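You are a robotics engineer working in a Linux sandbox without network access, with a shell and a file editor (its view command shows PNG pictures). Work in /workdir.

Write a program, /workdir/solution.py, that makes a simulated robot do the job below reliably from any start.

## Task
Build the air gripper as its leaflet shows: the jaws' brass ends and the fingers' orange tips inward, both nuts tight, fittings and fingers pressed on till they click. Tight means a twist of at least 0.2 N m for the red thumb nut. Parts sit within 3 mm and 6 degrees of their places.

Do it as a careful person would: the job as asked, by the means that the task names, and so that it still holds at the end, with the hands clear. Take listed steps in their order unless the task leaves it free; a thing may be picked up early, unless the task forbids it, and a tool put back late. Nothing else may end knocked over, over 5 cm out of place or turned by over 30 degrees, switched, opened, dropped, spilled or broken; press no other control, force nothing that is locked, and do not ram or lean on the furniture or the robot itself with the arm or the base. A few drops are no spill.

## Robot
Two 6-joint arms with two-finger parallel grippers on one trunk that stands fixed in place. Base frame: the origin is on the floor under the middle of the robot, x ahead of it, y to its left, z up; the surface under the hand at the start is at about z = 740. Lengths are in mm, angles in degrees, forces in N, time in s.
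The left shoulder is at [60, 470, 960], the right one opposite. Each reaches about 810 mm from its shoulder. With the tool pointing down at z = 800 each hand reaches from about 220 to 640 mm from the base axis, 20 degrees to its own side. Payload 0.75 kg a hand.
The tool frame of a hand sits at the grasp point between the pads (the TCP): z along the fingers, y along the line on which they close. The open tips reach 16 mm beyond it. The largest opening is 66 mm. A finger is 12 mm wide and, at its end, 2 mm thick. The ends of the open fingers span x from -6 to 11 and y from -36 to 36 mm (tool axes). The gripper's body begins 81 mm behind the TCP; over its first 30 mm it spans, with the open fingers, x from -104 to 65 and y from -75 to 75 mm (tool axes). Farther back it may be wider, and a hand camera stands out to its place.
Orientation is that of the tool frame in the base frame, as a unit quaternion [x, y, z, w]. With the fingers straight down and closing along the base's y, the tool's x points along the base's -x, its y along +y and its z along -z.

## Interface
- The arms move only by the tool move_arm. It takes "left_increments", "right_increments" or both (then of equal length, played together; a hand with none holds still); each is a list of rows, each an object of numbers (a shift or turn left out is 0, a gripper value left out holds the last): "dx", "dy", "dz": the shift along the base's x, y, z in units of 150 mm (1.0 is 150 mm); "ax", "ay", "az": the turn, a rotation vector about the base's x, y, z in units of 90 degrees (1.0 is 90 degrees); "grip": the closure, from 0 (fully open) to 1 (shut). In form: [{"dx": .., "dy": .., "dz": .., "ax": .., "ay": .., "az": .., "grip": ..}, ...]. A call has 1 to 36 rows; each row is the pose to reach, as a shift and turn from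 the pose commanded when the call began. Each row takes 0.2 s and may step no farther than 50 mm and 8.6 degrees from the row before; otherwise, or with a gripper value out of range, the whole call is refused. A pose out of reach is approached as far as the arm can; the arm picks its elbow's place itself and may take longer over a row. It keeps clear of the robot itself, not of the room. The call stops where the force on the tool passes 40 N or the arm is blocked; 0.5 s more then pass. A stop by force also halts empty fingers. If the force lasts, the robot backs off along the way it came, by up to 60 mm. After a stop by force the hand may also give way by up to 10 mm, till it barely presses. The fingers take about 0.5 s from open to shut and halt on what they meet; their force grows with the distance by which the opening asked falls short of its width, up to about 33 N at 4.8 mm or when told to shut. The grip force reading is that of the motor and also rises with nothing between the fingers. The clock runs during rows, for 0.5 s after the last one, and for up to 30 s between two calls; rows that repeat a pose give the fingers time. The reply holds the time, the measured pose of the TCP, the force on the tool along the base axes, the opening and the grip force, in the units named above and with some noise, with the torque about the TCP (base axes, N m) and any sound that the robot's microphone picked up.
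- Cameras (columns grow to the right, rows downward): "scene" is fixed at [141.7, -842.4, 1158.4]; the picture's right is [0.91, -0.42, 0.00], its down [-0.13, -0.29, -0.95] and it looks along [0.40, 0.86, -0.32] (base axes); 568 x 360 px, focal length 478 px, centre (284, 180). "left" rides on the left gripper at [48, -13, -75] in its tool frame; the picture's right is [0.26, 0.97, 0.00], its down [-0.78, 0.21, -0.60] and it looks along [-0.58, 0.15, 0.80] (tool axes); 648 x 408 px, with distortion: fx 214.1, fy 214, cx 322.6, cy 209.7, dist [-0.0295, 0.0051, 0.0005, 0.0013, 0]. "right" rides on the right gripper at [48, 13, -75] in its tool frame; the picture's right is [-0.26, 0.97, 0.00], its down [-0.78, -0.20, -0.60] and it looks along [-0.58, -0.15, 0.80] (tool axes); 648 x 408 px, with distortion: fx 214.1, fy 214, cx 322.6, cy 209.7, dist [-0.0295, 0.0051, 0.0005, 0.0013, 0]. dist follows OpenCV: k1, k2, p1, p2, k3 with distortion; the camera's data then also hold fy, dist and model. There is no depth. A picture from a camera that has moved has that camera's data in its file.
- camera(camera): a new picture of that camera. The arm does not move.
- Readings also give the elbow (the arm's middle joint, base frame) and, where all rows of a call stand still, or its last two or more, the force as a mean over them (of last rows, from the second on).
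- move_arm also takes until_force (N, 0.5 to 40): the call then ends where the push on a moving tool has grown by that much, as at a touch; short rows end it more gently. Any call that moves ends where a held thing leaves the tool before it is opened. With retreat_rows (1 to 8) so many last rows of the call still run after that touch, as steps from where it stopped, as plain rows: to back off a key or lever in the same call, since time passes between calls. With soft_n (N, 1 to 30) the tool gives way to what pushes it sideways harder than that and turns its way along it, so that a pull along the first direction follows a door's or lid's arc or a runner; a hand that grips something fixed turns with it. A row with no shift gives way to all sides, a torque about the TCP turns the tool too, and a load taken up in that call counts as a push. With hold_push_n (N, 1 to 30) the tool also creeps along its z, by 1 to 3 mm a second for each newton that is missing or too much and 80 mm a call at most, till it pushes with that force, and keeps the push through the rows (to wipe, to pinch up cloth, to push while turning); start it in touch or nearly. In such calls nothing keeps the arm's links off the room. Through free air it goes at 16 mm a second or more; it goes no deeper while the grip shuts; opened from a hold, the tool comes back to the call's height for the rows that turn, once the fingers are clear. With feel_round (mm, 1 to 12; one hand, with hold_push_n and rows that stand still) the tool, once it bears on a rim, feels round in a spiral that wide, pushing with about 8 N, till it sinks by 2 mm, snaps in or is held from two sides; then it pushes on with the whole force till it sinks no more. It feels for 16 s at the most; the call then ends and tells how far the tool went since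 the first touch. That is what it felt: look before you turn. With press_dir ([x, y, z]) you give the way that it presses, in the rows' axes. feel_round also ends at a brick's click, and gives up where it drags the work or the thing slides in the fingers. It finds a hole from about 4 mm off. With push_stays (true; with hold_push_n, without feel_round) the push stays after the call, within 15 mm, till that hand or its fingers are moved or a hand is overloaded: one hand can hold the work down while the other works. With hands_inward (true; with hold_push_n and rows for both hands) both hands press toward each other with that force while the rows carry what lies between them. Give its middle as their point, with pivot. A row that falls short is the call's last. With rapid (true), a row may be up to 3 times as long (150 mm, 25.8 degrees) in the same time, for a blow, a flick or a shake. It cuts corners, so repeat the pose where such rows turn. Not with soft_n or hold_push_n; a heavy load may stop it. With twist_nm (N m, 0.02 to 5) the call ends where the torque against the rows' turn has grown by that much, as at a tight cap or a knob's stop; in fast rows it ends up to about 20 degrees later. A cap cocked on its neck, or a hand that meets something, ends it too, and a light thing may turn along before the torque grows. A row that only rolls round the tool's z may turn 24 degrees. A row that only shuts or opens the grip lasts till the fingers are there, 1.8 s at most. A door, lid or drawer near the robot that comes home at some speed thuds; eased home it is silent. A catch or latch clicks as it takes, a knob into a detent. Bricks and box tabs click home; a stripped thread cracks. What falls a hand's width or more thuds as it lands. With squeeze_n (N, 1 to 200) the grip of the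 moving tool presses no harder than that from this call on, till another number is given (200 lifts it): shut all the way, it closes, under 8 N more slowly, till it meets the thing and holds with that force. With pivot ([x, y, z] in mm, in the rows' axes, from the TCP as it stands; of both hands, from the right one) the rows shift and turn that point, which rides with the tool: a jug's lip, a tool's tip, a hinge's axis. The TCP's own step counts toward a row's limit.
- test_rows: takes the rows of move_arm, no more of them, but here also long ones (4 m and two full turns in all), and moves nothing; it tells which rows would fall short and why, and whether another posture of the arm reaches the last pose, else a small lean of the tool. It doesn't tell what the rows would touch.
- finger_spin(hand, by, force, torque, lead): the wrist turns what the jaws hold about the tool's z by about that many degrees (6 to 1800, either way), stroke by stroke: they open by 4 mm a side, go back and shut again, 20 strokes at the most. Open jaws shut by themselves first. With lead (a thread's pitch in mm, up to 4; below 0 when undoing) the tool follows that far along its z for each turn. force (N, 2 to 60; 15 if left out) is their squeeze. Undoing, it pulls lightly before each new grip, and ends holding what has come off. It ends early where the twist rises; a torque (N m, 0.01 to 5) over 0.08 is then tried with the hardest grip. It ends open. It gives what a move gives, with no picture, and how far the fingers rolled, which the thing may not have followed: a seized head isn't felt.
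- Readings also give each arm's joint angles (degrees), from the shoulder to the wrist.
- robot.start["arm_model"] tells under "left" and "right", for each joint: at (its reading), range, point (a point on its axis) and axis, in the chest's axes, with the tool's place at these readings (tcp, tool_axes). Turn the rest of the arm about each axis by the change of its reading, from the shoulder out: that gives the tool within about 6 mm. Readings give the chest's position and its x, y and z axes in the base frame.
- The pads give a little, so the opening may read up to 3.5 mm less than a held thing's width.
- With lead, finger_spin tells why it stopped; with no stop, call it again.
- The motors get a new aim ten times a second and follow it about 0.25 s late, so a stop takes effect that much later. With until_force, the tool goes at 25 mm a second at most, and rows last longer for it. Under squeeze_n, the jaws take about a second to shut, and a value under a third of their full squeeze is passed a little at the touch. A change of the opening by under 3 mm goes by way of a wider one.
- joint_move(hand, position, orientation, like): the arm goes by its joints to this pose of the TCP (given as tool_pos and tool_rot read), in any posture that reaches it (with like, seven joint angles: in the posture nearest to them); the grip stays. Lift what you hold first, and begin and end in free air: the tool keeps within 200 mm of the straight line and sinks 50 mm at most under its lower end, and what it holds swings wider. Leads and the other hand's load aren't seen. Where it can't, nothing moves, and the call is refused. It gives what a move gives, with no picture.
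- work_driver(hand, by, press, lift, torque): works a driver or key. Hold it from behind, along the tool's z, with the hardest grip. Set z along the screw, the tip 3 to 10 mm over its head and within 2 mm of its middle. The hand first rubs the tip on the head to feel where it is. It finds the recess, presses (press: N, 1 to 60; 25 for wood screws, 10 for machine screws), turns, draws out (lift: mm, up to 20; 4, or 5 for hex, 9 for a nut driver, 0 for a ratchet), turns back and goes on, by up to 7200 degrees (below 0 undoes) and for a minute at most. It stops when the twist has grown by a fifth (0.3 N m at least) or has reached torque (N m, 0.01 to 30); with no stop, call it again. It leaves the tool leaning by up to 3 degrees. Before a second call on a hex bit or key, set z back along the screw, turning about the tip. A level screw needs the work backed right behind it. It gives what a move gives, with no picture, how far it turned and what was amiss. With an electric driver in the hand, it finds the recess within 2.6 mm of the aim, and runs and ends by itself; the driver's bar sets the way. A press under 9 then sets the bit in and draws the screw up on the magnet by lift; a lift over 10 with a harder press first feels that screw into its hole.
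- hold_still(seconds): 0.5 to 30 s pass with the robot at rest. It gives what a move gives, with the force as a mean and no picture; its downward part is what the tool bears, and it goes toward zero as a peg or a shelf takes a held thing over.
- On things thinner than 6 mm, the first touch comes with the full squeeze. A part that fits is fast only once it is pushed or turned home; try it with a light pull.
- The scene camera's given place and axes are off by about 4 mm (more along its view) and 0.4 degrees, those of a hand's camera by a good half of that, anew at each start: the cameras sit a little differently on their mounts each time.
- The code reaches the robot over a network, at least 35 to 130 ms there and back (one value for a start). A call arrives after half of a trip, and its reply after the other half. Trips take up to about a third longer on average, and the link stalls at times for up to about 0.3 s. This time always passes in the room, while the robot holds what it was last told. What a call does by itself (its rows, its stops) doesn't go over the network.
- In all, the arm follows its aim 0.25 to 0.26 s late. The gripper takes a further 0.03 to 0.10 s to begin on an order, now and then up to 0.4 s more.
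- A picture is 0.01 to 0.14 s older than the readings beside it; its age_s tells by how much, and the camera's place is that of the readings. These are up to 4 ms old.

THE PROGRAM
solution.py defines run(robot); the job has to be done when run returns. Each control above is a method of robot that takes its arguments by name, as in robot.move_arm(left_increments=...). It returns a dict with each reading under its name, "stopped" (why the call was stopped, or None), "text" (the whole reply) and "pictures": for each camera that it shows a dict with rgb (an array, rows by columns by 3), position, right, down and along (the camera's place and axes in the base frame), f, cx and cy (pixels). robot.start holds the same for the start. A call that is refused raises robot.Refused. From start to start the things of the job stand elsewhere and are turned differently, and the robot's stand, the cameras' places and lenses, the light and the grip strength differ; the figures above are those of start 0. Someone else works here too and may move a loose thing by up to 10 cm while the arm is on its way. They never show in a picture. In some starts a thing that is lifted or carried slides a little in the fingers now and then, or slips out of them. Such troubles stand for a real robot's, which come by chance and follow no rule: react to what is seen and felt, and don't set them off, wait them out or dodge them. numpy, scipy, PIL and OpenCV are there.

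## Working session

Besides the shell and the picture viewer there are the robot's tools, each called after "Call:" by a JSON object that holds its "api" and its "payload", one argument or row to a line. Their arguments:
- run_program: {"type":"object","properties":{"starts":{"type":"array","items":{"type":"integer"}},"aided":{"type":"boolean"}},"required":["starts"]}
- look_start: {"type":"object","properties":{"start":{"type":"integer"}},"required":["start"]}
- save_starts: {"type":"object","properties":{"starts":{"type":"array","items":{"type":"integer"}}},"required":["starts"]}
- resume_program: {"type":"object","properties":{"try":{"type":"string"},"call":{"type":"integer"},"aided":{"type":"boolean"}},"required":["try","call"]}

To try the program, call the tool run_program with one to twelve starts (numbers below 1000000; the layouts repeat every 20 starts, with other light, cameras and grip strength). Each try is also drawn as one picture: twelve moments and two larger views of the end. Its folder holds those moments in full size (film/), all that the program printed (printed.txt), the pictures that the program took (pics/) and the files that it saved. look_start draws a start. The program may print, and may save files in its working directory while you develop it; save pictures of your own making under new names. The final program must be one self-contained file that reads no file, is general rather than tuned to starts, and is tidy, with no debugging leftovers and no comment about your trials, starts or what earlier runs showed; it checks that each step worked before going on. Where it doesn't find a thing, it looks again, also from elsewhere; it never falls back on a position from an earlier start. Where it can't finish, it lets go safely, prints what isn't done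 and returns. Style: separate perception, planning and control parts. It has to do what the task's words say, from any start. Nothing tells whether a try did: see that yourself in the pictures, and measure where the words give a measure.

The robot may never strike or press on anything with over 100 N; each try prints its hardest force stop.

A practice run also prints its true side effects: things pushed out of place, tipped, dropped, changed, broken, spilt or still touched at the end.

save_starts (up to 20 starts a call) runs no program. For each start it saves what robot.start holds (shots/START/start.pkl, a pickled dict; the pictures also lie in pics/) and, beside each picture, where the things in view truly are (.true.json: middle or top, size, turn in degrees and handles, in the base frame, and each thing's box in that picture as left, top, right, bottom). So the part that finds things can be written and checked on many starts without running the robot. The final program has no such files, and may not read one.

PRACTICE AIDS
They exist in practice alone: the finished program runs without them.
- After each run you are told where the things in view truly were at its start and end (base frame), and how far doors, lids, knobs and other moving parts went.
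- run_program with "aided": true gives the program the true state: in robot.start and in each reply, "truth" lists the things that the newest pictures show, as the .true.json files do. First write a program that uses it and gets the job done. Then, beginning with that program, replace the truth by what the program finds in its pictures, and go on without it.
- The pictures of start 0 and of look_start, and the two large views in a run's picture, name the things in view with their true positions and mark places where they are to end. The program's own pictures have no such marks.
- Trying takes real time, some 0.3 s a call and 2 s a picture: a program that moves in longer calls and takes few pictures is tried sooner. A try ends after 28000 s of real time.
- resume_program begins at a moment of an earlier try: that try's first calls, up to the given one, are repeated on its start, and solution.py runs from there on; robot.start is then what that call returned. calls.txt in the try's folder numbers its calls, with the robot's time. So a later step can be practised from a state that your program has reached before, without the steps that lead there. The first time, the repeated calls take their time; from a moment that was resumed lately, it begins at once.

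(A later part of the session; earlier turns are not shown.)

Call:
{"api": "run_program", "payload": {
  "starts": [456,441,443,444,447,449,453,455,459,458,450,448]
}}

```text
start 456: the program ran to its end; ended at 1022 s after 557 calls; force stops 0; side effects: none; picture: runs/033_start456/film.png
truly, at the start (base frame, mm): gripper piston middle [572.0, 97.0, 773.0], turned 74.0 degrees; jaw guide middle [416.0, -199.0, 748.0], turned -83.0 degrees; blue cover plate middle [524.0, -306.0, 754.0], turned -100.0 degrees; sliding jaw middle [627.0, -132.0, 755.0], turned 62.0 degrees; yellow sensor middle [473.0, 184.0, 766.0], turned 74.0 degrees; sliding jaw middle [634.0, -337.0, 755.0], turned -60.0 degrees; yellow sensor middle [530.0, 167.0, 766.0], turned 74.0 degrees; gripper finger middle [640.0, -276.0, 766.0], turned -89.0 degrees; air fitting middle [457.0, 131.0, 761.0], turned 74.0 degrees; red thumb nut middle [442.0, 79.0, 769.0], turned 74.0 degrees; gripper finger middle [620.0, -399.0, 766.0], turned 103.0 degrees; air fitting middle [515.0, 114.0, 761.0], turned 74.0 degrees; red thumb nut middle [499.0, 62.0, 769.0], turned 74.0 degrees; kit board middle [515.0, 114.0, 752.0], turned -106.0 degrees; plate rest middle [524.0, -306.0, 746.0], turned -100.0 degrees
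truly, at the end (base frame, mm): jaw guide middle [524.0, -120.0, 806.0], turned -90.0 degrees; blue cover plate middle [525.0, -120.0, 816.0], turned -90.0 degrees; yellow sensor middle [525.0, -202.0, 788.0], turned 61.0 degrees; gripper finger middle [525.0, -139.0, 846.0], turned -91.0 degrees; air fitting middle [482.0, -95.0, 787.0], turned 15.0 degrees; red thumb nut middle [525.0, -174.0, 832.0], turned 12.0 degrees; gripper finger middle [524.0, -104.0, 846.0], turned 89.0 degrees; air fitting middle [482.0, -145.0, 787.0], turned -1.0 degrees; red thumb nut middle [525.0, -66.0, 832.0], turned 10.0 degrees; plate rest middle [524.0, -306.0, 746.0], turned -100.0 degrees; steel shaft middle [480.0, -531.0, 760.0], turned -90.0 degrees; steel shaft middle [480.0, -563.0, 760.0], turned -90.0 degrees; steel shaft middle [480.0, -595.0, 760.0], turned -90.0 degrees; shaft cradle middle [480.0, -595.0, 749.0], turned -90.0 degrees; kit board middle [514.0, 116.0, 752.0], turned -107.0 degrees; locating dowel middle [592.0, -537.0, 761.0], turned -90.0 degrees
Starting over with the piston: the piston isn't where it was.
undone []

start 441: the program ran to its end; ended at 969 s after 544 calls; force stops 0; side effects: none; picture: runs/033_start441/film.png
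truly, at the start (base frame, mm): gripper piston middle [487.0, 112.0, 773.0], turned 88.0 degrees; jaw guide middle [395.0, -315.0, 748.0], turned -56.0 degrees; blue cover plate middle [535.0, -372.0, 754.0], turned -84.0 degrees; sliding jaw middle [624.0, -133.0, 755.0], turned 93.0 degrees; yellow sensor middle [369.0, 171.0, 766.0], turned 88.0 degrees; sliding jaw middle [604.0, -301.0, 755.0], turned -66.0 degrees; yellow sensor middle [429.0, 169.0, 766.0], turned 88.0 degrees; gripper finger middle [677.0, -223.0, 766.0], turned -88.0 degrees; air fitting middle [367.0, 116.0, 761.0], turned 88.0 degrees; red thumb nut middle [366.0, 61.0, 769.0], turned 88.0 degrees; gripper finger middle [743.0, -336.0, 766.0], turned 94.0 degrees; air fitting middle [427.0, 114.0, 761.0], turned 88.0 degrees; red thumb nut middle [425.0, 59.0, 769.0], turned 88.0 degrees; kit board middle [427.0, 114.0, 752.0], turned -92.0 degrees; steel shaft middle [480.0, -659.0, 760.0], turned -90.0 degrees; steel shaft middle [480.0, -627.0, 760.0], turned -90.0 degrees
truly, at the end (base frame, mm): gripper piston middle [525.0, -121.0, 795.0], turned 58.0 degrees; jaw guide middle [524.0, -120.0, 806.0], turned 90.0 degrees; blue cover plate middle [525.0, -120.0, 816.0], turned -90.0 degrees; sliding jaw middle [525.0, -101.0, 817.0], turned 90.0 degrees; sliding jaw middle [525.0, -141.0, 817.0], turned -90.0 degrees; yellow sensor middle [525.0, -202.0, 788.0], turned 75.0 degrees; gripper finger middle [525.0, -104.0, 846.0], turned 90.0 degrees; air fitting middle [482.0, -95.0, 787.0], turned 77.0 degrees; red thumb nut middle [525.0, -174.0, 832.0], turned 26.0 degrees; gripper finger middle [525.0, -139.0, 846.0], turned -90.0 degrees; air fitting middle [482.0, -145.0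, 787.0], turned 30.0 degrees; red thumb nut middle [525.0, -66.0, 832.0], turned 43.0 degrees; plate rest middle [536.0, -372.0, 746.0], turned -84.0 degrees; steel shaft middle [480.0, -531.0, 760.0], turned -90.0 degrees; kit board middle [425.0, 114.0, 752.0], turned -92.0 degrees; steel shaft middle [480.0, -563.0, 760.0], turned -90.0 degrees
undone []

start 443: the program ran to its end; ended at 1001 s after 560 calls; force stops 0; side effects: none; picture: runs/033_start443/film.png
truly, at the start (base frame, mm): gripper piston middle [476.0, 114.0, 773.0], turned 86.0 degrees; jaw guide middle [378.0, -220.0, 748.0], turned -76.0 degrees; blue cover plate middle [538.0, -309.0, 754.0], turned -72.0 degrees; sliding jaw middle [674.0, -152.0, 755.0], turned 119.0 degrees; yellow sensor middle [361.0, 178.0, 766.0], turned 86.0 degrees; sliding jaw middle [609.0, -235.0, 755.0], turned -76.0 degrees; yellow sensor middle [420.0, 174.0, 766.0], turned 86.0 degrees; gripper finger middle [660.0, -251.0, 766.0], turned -96.0 degrees; air fitting middle [356.0, 124.0, 761.0], turned 86.0 degrees; red thumb nut middle [352.0, 69.0, 769.0], turned 86.0 degrees; gripper finger middle [677.0, -332.0, 766.0], turned 92.0 degrees; air fitting middle [416.0, 119.0, 761.0], turned 86.0 degrees; red thumb nut middle [412.0, 64.0, 769.0], turned 86.0 degrees; kit board middle [416.0, 119.0, 752.0], turned -94.0 degrees; plate rest middle [538.0, -309.0, 746.0], turned -72.0 degrees
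truly, at the end (base frame, mm): gripper piston middle [525.0, -120.0, 796.0], turned 34.0 degrees; jaw guide middle [525.0, -120.0, 806.0], turned -90.0 degrees; blue cover plate middle [525.0, -120.0, 816.0], turned -90.0 degrees; yellow sensor middle [525.0, -202.0, 788.0], turned 76.0 degrees; gripper finger middle [525.0, -139.0, 846.0], turned -90.0 degrees; air fitting middle [482.0, -95.0, 787.0], turned 46.0 degrees; red thumb nut middle [525.0, -174.0, 832.0], turned 30.0 degrees; gripper finger middle [525.0, -104.0, 846.0], turned 90.0 degrees; air fitting middle [482.0, -145.0, 787.0], turned 14.0 degrees; red thumb nut middle [525.0, -66.0, 832.0], turned 36.0 degrees; plate rest middle [538.0, -309.0, 746.0], turned -72.0 degrees; steel shaft middle [480.0, -531.0, 760.0], turned -90.0 degrees; kit board middle [415.0, 120.0, 752.0], turned -94.0 degrees; steel shaft middle [480.0, -563.0, 760.0], turned -90.0 degrees; steel shaft middle [480.0, -595.0, 760.0], turned -90.0 degrees; shaft cradle middle [480.0, -595.0, 749.0], turned -90.0 degrees
Trying again: the fitting catches on its way in.
Trying again: the piston catches on its way in.
Trying again: the finger catches on its way in.
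undone []

start 444: the program ran to its end; ended at 924 s after 526 calls; force stops 0; side effects: none; picture: runs/033_start444/film.png
truly, at the start (base frame, mm): gripper piston middle [453.0, 67.0, 773.0], turned 128.0 degrees; jaw guide middle [348.0, -252.0, 748.0], turned -66.0 degrees; blue cover plate middle [543.0, -308.0, 754.0], turned -99.0 degrees; sliding jaw middle [613.0, -234.0, 755.0], turned 91.0 degrees; yellow sensor middle [324.0, 36.0, 766.0], turned 128.0 degrees; sliding jaw middle [619.0, -288.0, 755.0], turned -112.0 degrees; yellow sensor middle [372.0, 73.0, 766.0], turned 128.0 degrees; gripper finger middle [666.0, -157.0, 766.0], turned -105.0 degrees; air fitting middle [358.0, -7.0, 761.0], turned 128.0 degrees; red thumb nut middle [392.0, -50.0, 769.0], turned 128.0 degrees; gripper finger middle [619.0, -392.0, 766.0], turned 117.0 degrees; air fitting middle [406.0, 30.0, 761.0], turned 128.0 degrees; red thumb nut middle [439.0, -13.0, 769.0], turned 128.0 degrees; kit board middle [406.0, 30.0, 752.0], turned -52.0 degrees; steel shaft middle [480.0, -659.0, 760.0], turned -90.0 degrees; steel shaft middle [480.0, -627.0, 760.0], turned -90.0 degrees
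truly, at the end (base frame, mm): gripper piston middle [525.0, -120.0, 795.0], turned 89.0 degrees; jaw guide middle [524.0, -120.0, 806.0], turned -90.0 degrees; blue cover plate middle [525.0, -120.0, 816.0], turned -90.0 degrees; yellow sensor middle [525.0, -38.0, 788.0], turned 135.0 degrees; yellow sensor middle [525.0, -202.0, 788.0], turned 135.0 degrees; gripper finger middle [524.0, -137.0, 846.0], turned -90.0 degrees; air fitting middle [482.0, -95.0, 787.0], turned 91.0 degrees; red thumb nut middle [525.0, -174.0, 832.0], turned 82.0 degrees; gripper finger middle [525.0, -104.0, 846.0], turned 89.0 degrees; air fitting middle [482.0, -145.0, 787.0], turned 90.0 degrees; red thumb nut middle [525.0, -66.0, 832.0], turned 95.0 degrees; plate rest middle [544.0, -307.0, 746.0], turned -99.0 degrees; steel shaft middle [480.0, -531.0, 760.0], turned -90.0 degrees; steel shaft middle [480.0, -563.0, 760.0], turned -90.0 degrees; steel shaft middle [480.0, -595.0, 760.0], turned -90.0 degrees; shaft cradle middle [480.0, -595.0, 749.0], turned -90.0 degrees
undone []

start 447: the program ran to its end; ended at 974 s after 547 calls; force stops 0; side effects: none; picture: runs/033_start447/film.png
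truly, at the start (base frame, mm): gripper piston middle [507.0, 141.0, 773.0], turned 111.0 degrees; jaw guide middle [383.0, -273.0, 748.0], turned -85.0 degrees; blue cover plate middle [508.0, -317.0, 754.0], turned -65.0 degrees; sliding jaw middle [619.0, -198.0, 755.0], turned 82.0 degrees; yellow sensor middle [375.0, 150.0, 766.0], turned 111.0 degrees; sliding jaw middle [657.0, -204.0, 755.0], turned -121.0 degrees; yellow sensor middle [431.0, 171.0, 766.0], turned 111.0 degrees; gripper finger middle [654.0, -150.0, 766.0], turned -77.0 degrees; air fitting middle [394.0, 99.0, 761.0], turned 111.0 degrees; red thumb nut middle [414.0, 47.0, 769.0], turned 111.0 degrees; gripper finger middle [683.0, -259.0, 766.0], turned 84.0 degrees; air fitting middle [451.0, 120.0, 761.0], turned 111.0 degrees; red thumb nut middle [470.0, 69.0, 769.0], turned 111.0 degrees; kit board middle [451.0, 120.0, 752.0], turned -69.0 degrees; steel shaft middle [480.0, -659.0, 760.0], turned -90.0 degrees; steel shaft middle [480.0, -627.0, 760.0], turned -90.0 degrees
truly, at the end (base frame, mm): gripper piston middle [525.0, -121.0, 795.0], turned 59.0 degrees; jaw guide middle [524.0, -120.0, 806.0], turned -90.0 degrees; blue cover plate middle [524.0, -120.0, 816.0], turned 90.0 degrees; sliding jaw middle [525.0, -102.0, 817.0], turned 90.0 degrees; yellow sensor middle [525.0, -202.0, 788.0], turned 104.0 degrees; gripper finger middle [525.0, -104.0, 846.0], turned 90.0 degrees; air fitting middle [482.0, -95.0, 787.0], turned 75.0 degrees; red thumb nut middle [525.0, -174.0, 832.0], turned 56.0 degrees; gripper finger middle [524.0, -139.0, 846.0], turned -90.0 degrees; air fitting middle [482.0, -145.0, 787.0], turned 45.0 degrees; red thumb nut middle [525.0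, -66.0, 832.0], turned 71.0 degrees; plate rest middle [507.0, -317.0, 746.0], turned -65.0 degrees; steel shaft middle [480.0, -531.0, 760.0], turned -90.0 degrees; kit board middle [450.0, 119.0, 752.0], turned -69.0 degrees; steel shaft middle [480.0, -563.0, 760.0], turned -90.0 degrees; steel shaft middle [480.0, -595.0, 760.0], turned -90.0 degrees
undone []

start 449: the program ran to its end; ended at 1015 s after 556 calls; force stops 0; side effects: none; picture: runs/033_start449/film.png
truly, at the start (base frame, mm): gripper piston middle [569.0, 101.0, 773.0], turned 83.0 degrees; jaw guide middle [367.0, -245.0, 748.0], turned -75.0 degrees; blue cover plate middle [508.0, -365.0, 754.0], turned -78.0 degrees; sliding jaw middle [683.0, -170.0, 755.0], turned 106.0 degrees; yellow sensor middle [457.0, 171.0, 766.0], turned 83.0 degrees; sliding jaw middle [590.0, -339.0, 755.0], turned -80.0 degrees; yellow sensor middle [516.0, 163.0, 766.0], turned 83.0 degrees; gripper finger middle [619.0, -131.0, 766.0], turned -79.0 degrees; air fitting middle [450.0, 116.0, 761.0], turned 83.0 degrees; red thumb nut middle [443.0, 62.0, 769.0], turned 83.0 degrees; gripper finger middle [571.0, -268.0, 766.0], turned 95.0 degrees; air fitting middle [509.0, 109.0, 761.0], turned 83.0 degrees; red thumb nut middle [503.0, 54.0, 769.0], turned 83.0 degrees; kit board middle [509.0, 109.0, 752.0], turned -97.0 degrees; plate rest middle [508.0, -365.0, 746.0], turned -78.0 degrees
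truly, at the end (base frame, mm): jaw guide middle [524.0, -120.0, 806.0], turned -90.0 degrees; blue cover plate middle [525.0, -120.0, 816.0], turned -90.0 degrees; yellow sensor middle [525.0, -202.0, 788.0], turned 76.0 degrees; gripper finger middle [524.0, -139.0, 846.0], turned -90.0 degrees; air fitting middle [482.0, -95.0, 787.0], turned 17.0 degrees; red thumb nut middle [525.0, -174.0, 832.0], turned 29.0 degrees; gripper finger middle [525.0, -104.0, 846.0], turned 90.0 degrees; air fitting middle [482.0, -145.0, 787.0], turned 15.0 degrees; red thumb nut middle [525.0, -66.0, 832.0], turned 9.0 degrees; plate rest middle [508.0, -365.0, 746.0], turned -78.0 degrees; steel shaft middle [480.0, -531.0, 760.0], turned -90.0 degrees; steel shaft middle [480.0, -563.0, 760.0], turned -90.0 degrees; steel shaft middle [480.0, -595.0, 760.0], turned -90.0 degrees; shaft cradle middle [480.0, -595.0, 749.0], turned -90.0 degrees; kit board middle [512.0, 110.0, 752.0], turned -98.0 degrees; steel shaft middle [480.0, -627.0, 760.0], turned -90.0 degrees
undone []

start 453: the program ran to its end; ended at 922 s after 519 calls; force stops 0; side effects: none; picture: runs/033_start453/film.png
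truly, at the start (base frame, mm): gripper piston middle [491.0, 94.0, 773.0], turned 105.0 degrees; jaw guide middle [387.0, -245.0, 748.0], turned -103.0 degrees; blue cover plate middle [535.0, -352.0, 754.0], turned -92.0 degrees; sliding jaw middle [609.0, -263.0, 755.0], turned 86.0 degrees; yellow sensor middle [361.0, 117.0, 766.0], turned 105.0 degrees; sliding jaw middle [620.0, -367.0, 755.0], turned -99.0 degrees; yellow sensor middle [419.0, 133.0, 766.0], turned 105.0 degrees; gripper finger middle [630.0, -187.0, 766.0], turned -93.0 degrees; air fitting middle [375.0, 64.0, 761.0], turned 105.0 degrees; red thumb nut middle [389.0, 11.0, 769.0], turned 105.0 degrees; gripper finger middle [650.0, -257.0, 766.0], turned 117.0 degrees; air fitting middle [433.0, 79.0, 761.0], turned 105.0 degrees; red thumb nut middle [447.0, 26.0, 769.0], turned 105.0 degrees; kit board middle [433.0, 79.0, 752.0], turned -75.0 degrees; plate rest middle [535.0, -352.0, 746.0], turned -92.0 degrees
truly, at the end (base frame, mm): gripper piston middle [525.0, -120.0, 795.0], turned 60.0 degrees; jaw guide middle [524.0, -120.0, 806.0], turned -90.0 degrees; blue cover plate middle [525.0, -120.0, 816.0], turned -90.0 degrees; yellow sensor middle [525.0, -38.0, 788.0], turned 135.0 degrees; sliding jaw middle [525.0, -141.0, 817.0], turned -91.0 degrees; yellow sensor middle [525.0, -202.0, 788.0], turned 104.0 degrees; gripper finger middle [525.0, -104.0, 846.0], turned 89.0 degrees; air fitting middle [482.0, -95.0, 787.0], turned 75.0 degrees; red thumb nut middle [525.0, -174.0, 832.0], turned 46.0 degrees; gripper finger middle [525.0, -139.0, 846.0], turned -91.0 degrees; air fitting middle [482.0, -145.0, 787.0], turned 45.0 degrees; red thumb nut middle [525.0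, -66.0, 832.0], turned 78.0 degrees; plate rest middle [536.0, -352.0, 746.0], turned -92.0 degrees; steel shaft middle [480.0, -531.0, 760.0], turned -90.0 degrees; steel shaft middle [480.0, -563.0, 760.0], turned -90.0 degrees; kit board middle [432.0, 78.0, 752.0], turned -75.0 degrees
undone []

start 455: the program ran to its end; ended at 895 s after 515 calls; force stops 0; side effects: none; picture: runs/033_start455/film.png
truly, at the start (base frame, mm): gripper piston middle [485.0, 120.0, 773.0], turned 92.0 degrees; jaw guide middle [424.0, -345.0, 748.0], turned -84.0 degrees; blue cover plate middle [526.0, -351.0, 754.0], turned -93.0 degrees; sliding jaw middle [609.0, -257.0, 755.0], turned 133.0 degrees; yellow sensor middle [363.0, 171.0, 766.0], turned 92.0 degrees; sliding jaw middle [634.0, -372.0, 755.0], turned -51.0 degrees; yellow sensor middle [423.0, 173.0, 766.0], turned 92.0 degrees; gripper finger middle [628.0, -175.0, 766.0], turned -91.0 degrees; air fitting middle [365.0, 116.0, 761.0], turned 92.0 degrees; red thumb nut middle [366.0, 61.0, 769.0], turned 92.0 degrees; gripper finger middle [586.0, -413.0, 766.0], turned 85.0 degrees; air fitting middle [425.0, 118.0, 761.0], turned 92.0 degrees; red thumb nut middle [426.0, 63.0, 769.0], turned 92.0 degrees; kit board middle [425.0, 118.0, 752.0], turned -88.0 degrees; plate rest middle [526.0, -351.0, 746.0], turned -93.0 degrees; steel shaft middle [480.0, -531.0, 760.0], turned -90.0 degrees
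truly, at the end (base frame, mm): gripper piston middle [525.0, -120.0, 795.0], turned 45.0 degrees; jaw guide middle [526.0, -120.0, 806.0], turned -90.0 degrees; blue cover plate middle [525.0, -120.0, 816.0], turned -90.0 degrees; yellow sensor middle [525.0, -38.0, 788.0], turned 90.0 degrees; sliding jaw middle [525.0, -141.0, 817.0], turned -90.0 degrees; yellow sensor middle [525.0, -202.0, 788.0], turned 89.0 degrees; gripper finger middle [526.0, -138.0, 846.0], turned -92.0 degrees; air fitting middle [482.0, -95.0, 787.0], turned 61.0 degrees; red thumb nut middle [525.0, -174.0, 832.0], turned 29.0 degrees; gripper finger middle [525.0, -104.0, 846.0], turned 89.0 degrees; air fitting middle [482.0, -145.0, 787.0], turned 27.0 degrees; red thumb nut middle [525.0, -66.0, 832.0], turned 38.0 degrees; plate rest middle [526.0, -351.0, 746.0], turned -93.0 degrees; steel shaft middle [480.0, -531.0, 760.0], turned -90.0 degrees; kit board middle [423.0, 117.0, 752.0], turned -88.0 degrees; steel shaft middle [480.0, -563.0, 760.0], turned -90.0 degrees
undone []

start 459: the program ran to its end; ended at 1053 s after 602 calls; force stops 0; side effects: none; picture: runs/033_start459/film.png
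truly, at the start (base frame, mm): gripper piston middle [488.0, 95.0, 773.0], turned 67.0 degrees; jaw guide middle [317.0, -199.0, 748.0], turned -48.0 degrees; blue cover plate middle [492.0, -370.0, 754.0], turned -88.0 degrees; sliding jaw middle [531.0, -243.0, 755.0], turned 80.0 degrees; yellow sensor middle [399.0, 193.0, 766.0], turned 67.0 degrees; sliding jaw middle [748.0, -267.0, 755.0], turned -102.0 degrees; yellow sensor middle [454.0, 169.0, 766.0], turned 67.0 degrees; gripper finger middle [570.0, -280.0, 766.0], turned -81.0 degrees; air fitting middle [377.0, 143.0, 761.0], turned 67.0 degrees; red thumb nut middle [356.0, 92.0, 769.0], turned 67.0 degrees; gripper finger middle [579.0, -376.0, 766.0], turned 105.0 degrees; air fitting middle [433.0, 119.0, 761.0], turned 67.0 degrees; red thumb nut middle [411.0, 68.0, 769.0], turned 67.0 degrees; kit board middle [433.0, 119.0, 752.0], turned -113.0 degrees; plate rest middle [492.0, -370.0, 746.0], turned -88.0 degrees
truly, at the end (base frame, mm): gripper piston middle [525.0, -121.0, 795.0], turned 12.0 degrees; jaw guide middle [524.0, -120.0, 806.0], turned -90.0 degrees; blue cover plate middle [525.0, -120.0, 816.0], turned 90.0 degrees; sliding jaw middle [524.0, -102.0, 817.0], turned 90.0 degrees; yellow sensor middle [525.0, -202.0, 788.0], turned 60.0 degrees; gripper finger middle [524.0, -139.0, 846.0], turned -90.0 degrees; air fitting middle [482.0, -145.0, 787.0], turned 0.0 degrees; red thumb nut middle [525.0, -174.0, 832.0], turned 3.0 degrees; gripper finger middle [524.0, -104.0, 846.0], turned 89.0 degrees; air fitting middle [482.0, -95.0, 787.0], turned -1.0 degrees; red thumb nut middle [525.0, -66.0, 832.0], turned 29.0 degrees; plate rest middle [491.0, -370.0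, 746.0], turned -88.0 degrees; steel shaft middle [480.0, -531.0, 760.0], turned -90.0 degrees; kit board middle [431.0, 121.0, 752.0], turned -113.0 degrees; steel shaft middle [480.0, -563.0, 760.0], turned -90.0 degrees; steel shaft middle [480.0, -595.0, 760.0], turned -90.0 degrees
Starting over with the piston: the piston isn't where it was.
Trying again: stopped in row 8 (right hand): the held thing left the tool; the commanded pose is now the measured one.
Starting over with the jaw: the fingers don't hold the part.
Starting over with the cover: the fingers don't hold the part.
undone []

start 458: the program ran to its end; ended at 1083 s after 600 calls; force stops 0; side effects: none; picture: runs/033_start458/film.png
truly, at the start (base frame, mm): gripper piston middle [491.0, 80.0, 773.0], turned 107.0 degrees; jaw guide middle [413.0, -309.0, 748.0], turned -119.0 degrees; blue cover plate middle [538.0, -348.0, 754.0], turned -77.0 degrees; sliding jaw middle [629.0, -281.0, 755.0], turned 96.0 degrees; yellow sensor middle [360.0, 98.0, 766.0], turned 107.0 degrees; sliding jaw middle [622.0, -359.0, 755.0], turned -66.0 degrees; yellow sensor middle [418.0, 115.0, 766.0], turned 107.0 degrees; gripper finger middle [637.0, -218.0, 766.0], turned -119.0 degrees; air fitting middle [376.0, 45.0, 761.0], turned 107.0 degrees; red thumb nut middle [392.0, -7.0, 769.0], turned 107.0 degrees; gripper finger middle [693.0, -310.0, 766.0], turned 73.0 degrees; air fitting middle [434.0, 63.0, 761.0], turned 107.0 degrees; red thumb nut middle [449.0, 10.0, 769.0], turned 107.0 degrees; steel shaft middle [480.0, -659.0, 760.0], turned -90.0 degrees; steel shaft middle [480.0, -627.0, 760.0], turned -90.0 degrees; steel shaft middle [480.0, -595.0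, 760.0], turned -90.0 degrees
truly, at the end (base frame, mm): gripper piston middle [525.0, -121.0, 795.0], turned 56.0 degrees; jaw guide middle [524.0, -120.0, 806.0], turned -90.0 degrees; blue cover plate middle [525.0, -120.0, 816.0], turned -90.0 degrees; yellow sensor middle [525.0, -38.0, 788.0], turned -2.0 degrees; sliding jaw middle [525.0, -141.0, 817.0], turned -90.0 degrees; yellow sensor middle [525.0, -202.0, 788.0], turned 104.0 degrees; gripper finger middle [525.0, -104.0, 846.0], turned 90.0 degrees; air fitting middle [482.0, -95.0, 787.0], turned 75.0 degrees; red thumb nut middle [525.0, -174.0, 832.0], turned 55.0 degrees; gripper finger middle [525.0, -139.0, 846.0], turned -90.0 degrees; air fitting middle [482.0, -145.0, 787.0], turned 76.0 degrees; red thumb nut middle [525.0, -66.0, 832.0], turned 72.0 degrees; plate rest middle [538.0, -348.0, 746.0], turned -77.0 degrees; steel shaft middle [480.0, -531.0, 760.0], turned -90.0 degrees; steel shaft middle [480.0, -563.0, 760.0], turned -90.0 degrees; kit board middle [434.0, 63.0, 752.0], turned -73.0 degrees
Trying again: the sensor catches on its way in.
Trying again: the sensor catches on its way in.
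Trying again: the sensor catches on its way in.
Trying again: stopped in row 10 (right hand): the held thing left the tool; the commanded pose is now the measured one.
Starting over with the finger: the fingers don't hold the part.
Trying again: stopped in row 2 (right hand): the held thing left the tool; the commanded pose is now the measured one.
Starting over with the finger: the fingers don't hold the part.
undone []

start 450: the program ran to its end; ended at 941 s after 518 calls; force stops 0; side effects: none; picture: runs/033_start450/film.png
truly, at the start (base frame, mm): gripper piston middle [475.0, 65.0, 773.0], turned 89.0 degrees; jaw guide middle [402.0, -219.0, 748.0], turned -78.0 degrees; blue cover plate middle [524.0, -325.0, 754.0], turned -114.0 degrees; sliding jaw middle [609.0, -255.0, 755.0], turned 103.0 degrees; yellow sensor middle [356.0, 121.0, 766.0], turned 89.0 degrees; sliding jaw middle [604.0, -340.0, 755.0], turned -84.0 degrees; yellow sensor middle [416.0, 121.0, 766.0], turned 89.0 degrees; gripper finger middle [695.0, -224.0, 766.0], turned -91.0 degrees; air fitting middle [355.0, 66.0, 761.0], turned 89.0 degrees; red thumb nut middle [355.0, 11.0, 769.0], turned 89.0 degrees; gripper finger middle [656.0, -322.0, 766.0], turned 122.0 degrees; air fitting middle [415.0, 66.0, 761.0], turned 89.0 degrees; red thumb nut middle [415.0, 11.0, 769.0], turned 89.0 degrees; kit board middle [415.0, 66.0, 752.0], turned -91.0 degrees; plate rest middle [524.0, -325.0, 746.0], turned -114.0 degrees
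truly, at the end (base frame, mm): gripper piston middle [525.0, -120.0, 795.0], turned 46.0 degrees; jaw guide middle [524.0, -120.0, 806.0], turned -90.0 degrees; blue cover plate middle [525.0, -120.0, 816.0], turned -90.0 degrees; yellow sensor middle [525.0, -38.0, 788.0], turned 121.0 degrees; sliding jaw middle [525.0, -141.0, 817.0], turned -91.0 degrees; yellow sensor middle [525.0, -202.0, 788.0], turned 88.0 degrees; gripper finger middle [524.0, -103.0, 846.0], turned 90.0 degrees; air fitting middle [482.0, -95.0, 787.0], turned 63.0 degrees; red thumb nut middle [525.0, -174.0, 832.0], turned 29.0 degrees; gripper finger middle [525.0, -138.0, 846.0], turned -91.0 degrees; air fitting middle [482.0, -145.0, 787.0], turned 61.0 degrees; red thumb nut middle [525.0, -66.0, 832.0], turned 46.0 degrees; plate rest middle [523.0, -324.0, 746.0], turned -114.0 degrees; steel shaft middle [480.0, -531.0, 760.0], turned -90.0 degrees; steel shaft middle [480.0, -563.0, 760.0], turned -90.0 degrees; kit board middle [414.0, 67.0, 752.0], turned -91.0 degrees
Starting over with the piston: the piston isn't where it was.
Trying again: the piston catches on its way in.
undone []

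start 448: the program ran to its end; ended at 949 s after 538 calls; force stops 0; side effects: none; picture: runs/033_start448/film.png
truly, at the start (base frame, mm): gripper piston middle [452.0, 74.0, 773.0], turned 75.0 degrees; jaw guide middle [358.0, -314.0, 748.0], turned -99.0 degrees; blue cover plate middle [462.0, -309.0, 754.0], turned -108.0 degrees; sliding jaw middle [576.0, -330.0, 755.0], turned 129.0 degrees; yellow sensor middle [351.0, 159.0, 766.0], turned 75.0 degrees; sliding jaw middle [541.0, -278.0, 755.0], turned -85.0 degrees; yellow sensor middle [409.0, 143.0, 766.0], turned 75.0 degrees; gripper finger middle [591.0, -271.0, 766.0], turned -127.0 degrees; air fitting middle [336.0, 106.0, 761.0], turned 75.0 degrees; red thumb nut middle [322.0, 53.0, 769.0], turned 75.0 degrees; gripper finger middle [686.0, -332.0, 766.0], turned 89.0 degrees; air fitting middle [394.0, 90.0, 761.0], turned 75.0 degrees; red thumb nut middle [380.0, 37.0, 769.0], turned 75.0 degrees; kit board middle [394.0, 90.0, 752.0], turned -105.0 degrees; plate rest middle [462.0, -309.0, 746.0], turned -108.0 degrees
truly, at the end (base frame, mm): gripper piston middle [525.0, -120.0, 795.0], turned 41.0 degrees; jaw guide middle [524.0, -120.0, 806.0], turned -90.0 degrees; blue cover plate middle [525.0, -120.0, 816.0], turned -90.0 degrees; sliding jaw middle [524.0, -101.0, 817.0], turned 89.0 degrees; sliding jaw middle [524.0, -140.0, 817.0], turned -90.0 degrees; yellow sensor middle [525.0, -202.0, 788.0], turned 88.0 degrees; gripper finger middle [524.0, -103.0, 846.0], turned 89.0 degrees; air fitting middle [482.0, -95.0, 787.0], turned 45.0 degrees; red thumb nut middle [525.0, -174.0, 832.0], turned 14.0 degrees; gripper finger middle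 [524.0, -138.0, 846.0], turned -90.0 degrees; air fitting middle [482.0, -145.0, 787.0], turned 45.0 degrees; red thumb nut middle [525.0, -66.0, 832.0], turned 20.0 degrees; plate rest middle [461.0, -309.0, 746.0], turned -108.0 degrees; steel shaft middle [480.0, -531.0, 760.0], turned -90.0 degrees; kit board middle [393.0, 88.0, 752.0], turned -105.0 degrees; steel shaft middle [480.0, -563.0, 760.0], turned -90.0 degrees
Trying again: the piston sits badly in the fingers.
undone []
```

```bash
cd /workdir; cp old/final_028.py solution.py; grep -E "CONFIRM|LOST body|NOT FIN" runs/033_*/notes.txt | cut -c1-100
```

```text
(no output)
```

```bash
cd /workdir; n=$(grep -n "PLAN sensor" runs/033_start458/notes.txt | head -1 | cut -d: -f1); sed -n "$n,+75p" runs/033_start458/notes.txt | grep -E "PLAN|sunk|STIRRED|PRESSED|SETBACK|SEATED" | cut -c1-95; python3 - <<'E'
import glob,re,collections
import numpy as np
R=collections.defaultdict(list)
for f in sorted(glob.glob('runs/029_*/notes.txt')+glob.glob('runs/02[012]_*/notes.txt')+glob.glob('runs/033_*/notes.txt')):
    cur=None
    for l in open(f):
        w=l.split()
        if 'PLAN' in l:
            cur=None
            if w[3]=='sensor' and w[-2]=='seat': cur=[0];R[int(w[6])].append(cur)
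        if cur and 'catches' in l and 'deliver' in l: cur[0]+=1
        if 'SEATED sensor' in l: break
print({k:''.join(str(c[0]) for c in v) for k,v in sorted(R.items())})
E
```

```text
[50 71s] PLAN sensor right lean 24  yaw -118 seat 36
[63 89s] sunk to 15.0 [-0.5 -1.  -0.8 -0.3 -0.   0.1] [ 1.2 -0.1  4.2]
[64 90s] sunk to 9.0 [-0.8 -0.9  0.1 -0.2 -0.3  0.1] [-3.8 -3.5  3.3]
[65 91s] sunk to 3.0 [-0.8 -1.1 -3.1 -0.4 -0.  -0. ] [3.5 2.9 7.8]
[66 92s] sunk to -3.0 [-1.2 -1.9 -7.6 -0.7  0.2  0. ] [ 2.8  0.8 11.9]
[67 96s] STIRRED [-0.8 -2.2 -7.3 -0.5  0.1  0. ] [ 8.9  7.8 -1.8]
[69 98s] PRESSED [-0.7 -2.2 -7.2 -0.7  0.6 -0.9] [-0.3  0.2  5. ]
[69 98s] SETBACK in deliver the sensor catches on its way in
[74 103s] sunk to 15.0 [-0.1 -1.4 -3.5 -0.6  0.1  0.2] [-5.2 -4.5  3.8]
[75 107s] STIRRED [-0.3 -1.6 -3.2 -0.3  0.1 -0.3] [14.4 12.1 -2.9]
[76 108s] sunk to 9.0 [-0.5 -1.9 -3.1 -0.4  0.2  0.1] [1.5 1.8 3.3]
[77 109s] sunk to 3.0 [-0.2 -1.9 -5.  -0.5  0.4  0.2] [2.2 3.6 3.1]
[78 113s] STIRRED [-0.5 -1.7 -3.1 -0.3  0.4 -0.4] [15.3 12.7 -2. ]
[79 114s] sunk to -3.0 [-1.1 -2.4 -8.3 -1.   0.7 -0.2] [ 1.5  1.4 11.9]
[80 118s] STIRRED [-0.9 -2.5 -7.8 -0.6  0.6 -0.5] [12.6 10.3  1.4]
[82 120s] PRESSED [-0.5 -2.3 -7.9 -0.6  1.  -1.1] [11.5  9.6  5.8]
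[82 120s] SETBACK in deliver the sensor catches on its way in
[87 125s] sunk to 15.0 [-0.4 -1.8 -1.8 -0.4  0.1 -0.1] [-1.7 -0.6  3.3]
[88 126s] sunk to 9.0 [-0.6 -1.7 -2.7 -0.4  0.1 -0.1] [2.6 2.4 3.5]
[89 127s] sunk to 3.0 [-0.3 -1.9 -4.  -0.5  0.3 -0.2] [2.8 4.  4.5]
[90 131s] STIRRED [-0.6 -2.2 -2.1 -0.5  0.6 -0.7] [11.1  9.2 -2.9]
[91 132s] sunk to -3.0 [-1.  -2.5 -8.1 -0.9  0.7 -0.5] [ 6.1  3.8 12.3]
[92 136s] STIRRED [-0.7 -3.  -7.8 -0.7  1.  -0.7] [ 0.9  2.  -1.2]
[94 138s] PRESSED [-0.7 -3.  -7.8 -0.8  1.2 -1.2] [-3.8 -2.9  5. ]
[94 138s] SETBACK in deliver the sensor catches on its way in
[100 149s] PLAN sensor right lean -28  yaw -121 seat 41
[113 178s] sunk to 15.0 [ 0.3  0.4  1.2 -0.  -0.3  0.1] [-8.2 -5.6  2.6]
[114 179s] sunk to 9.0 [ 0.4  0.4  2.5 -0.2 -0.3  0.2] [-7.8 -4.8  3.4]
{-28: '00', -24: '1', 16: '000000000', 20: '003003000010000000000000000000000000', 24: '0033', 28: '0000100'}
```

```bash
cd /workdir && ls && cat build.sh && wc -l src/* && ls runs 2>/dev/null | tail
```

```text
build.sh
cams3.pkl
dev.py
devtail.py
dims1.py
ed.py
ex.py
ex1.py
ex2.py
ex_base.py
exb.py
exd.py
exp.py
exq.py
exs.py
fd.py
fd1.py
fd2.py
lg.py
mont.py
nt.sh
nt2.sh
old
pics
runs
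shots
solution.py
src
st3.py
start0
t1.py
t10.py
t11.py
t12.py
t13.py
t14.py
t15.py
t16.py
t17.py
t18.py
t19.py
t2.py
t20.py
t21.py
t22.py
t23.py
t24.py
t25.py
t26.py
t27.py
t28.py
t29.py
t3.py
t30.py
t31.py
t32.py
t33.py
t34.py
t35.py
t35b.py
t36.py
t37.py
t38.py
t39.py
t4.py
t40.py
t41.py
t42.py
t43.py
t44.py
t45.py
t46.py
t47.py
t48.py
t49.py
t5.py
t50.py
t6.py
t7.py
t8.py
t9.py
v
vw.py
vw2.py
#!/bin/bash
# usage: build.sh experiment.py [run call]   |   build.sh final
cd /workdir
if [ "$1" = final ]; then cat src/*.py | grep -v '# dev$' > solution.py; else
{ cat src/*.py devtail.py; if [ -n "$2" ]; then echo "RESUME=('$2',$3)"; else echo "RESUME=None"; fi; cat $1; } > solution.py; fi
python3 -c "import ast;ast.parse(open('solution.py').read())" && wc -l solution.py
   184 src/a_geometry.py
   135 src/b_shapes.py
   193 src/c_models.py
   250 src/d_vision.py
   135 src/e_filter.py
   420 src/f_world.py
   440 src/g_planning.py
   137 src/h_control.py
   467 src/i_job.py
  2361 total
033_start444
033_start447
033_start448
033_start449
033_start450
033_start453
033_start455
033_start456
033_start458
033_start459
```

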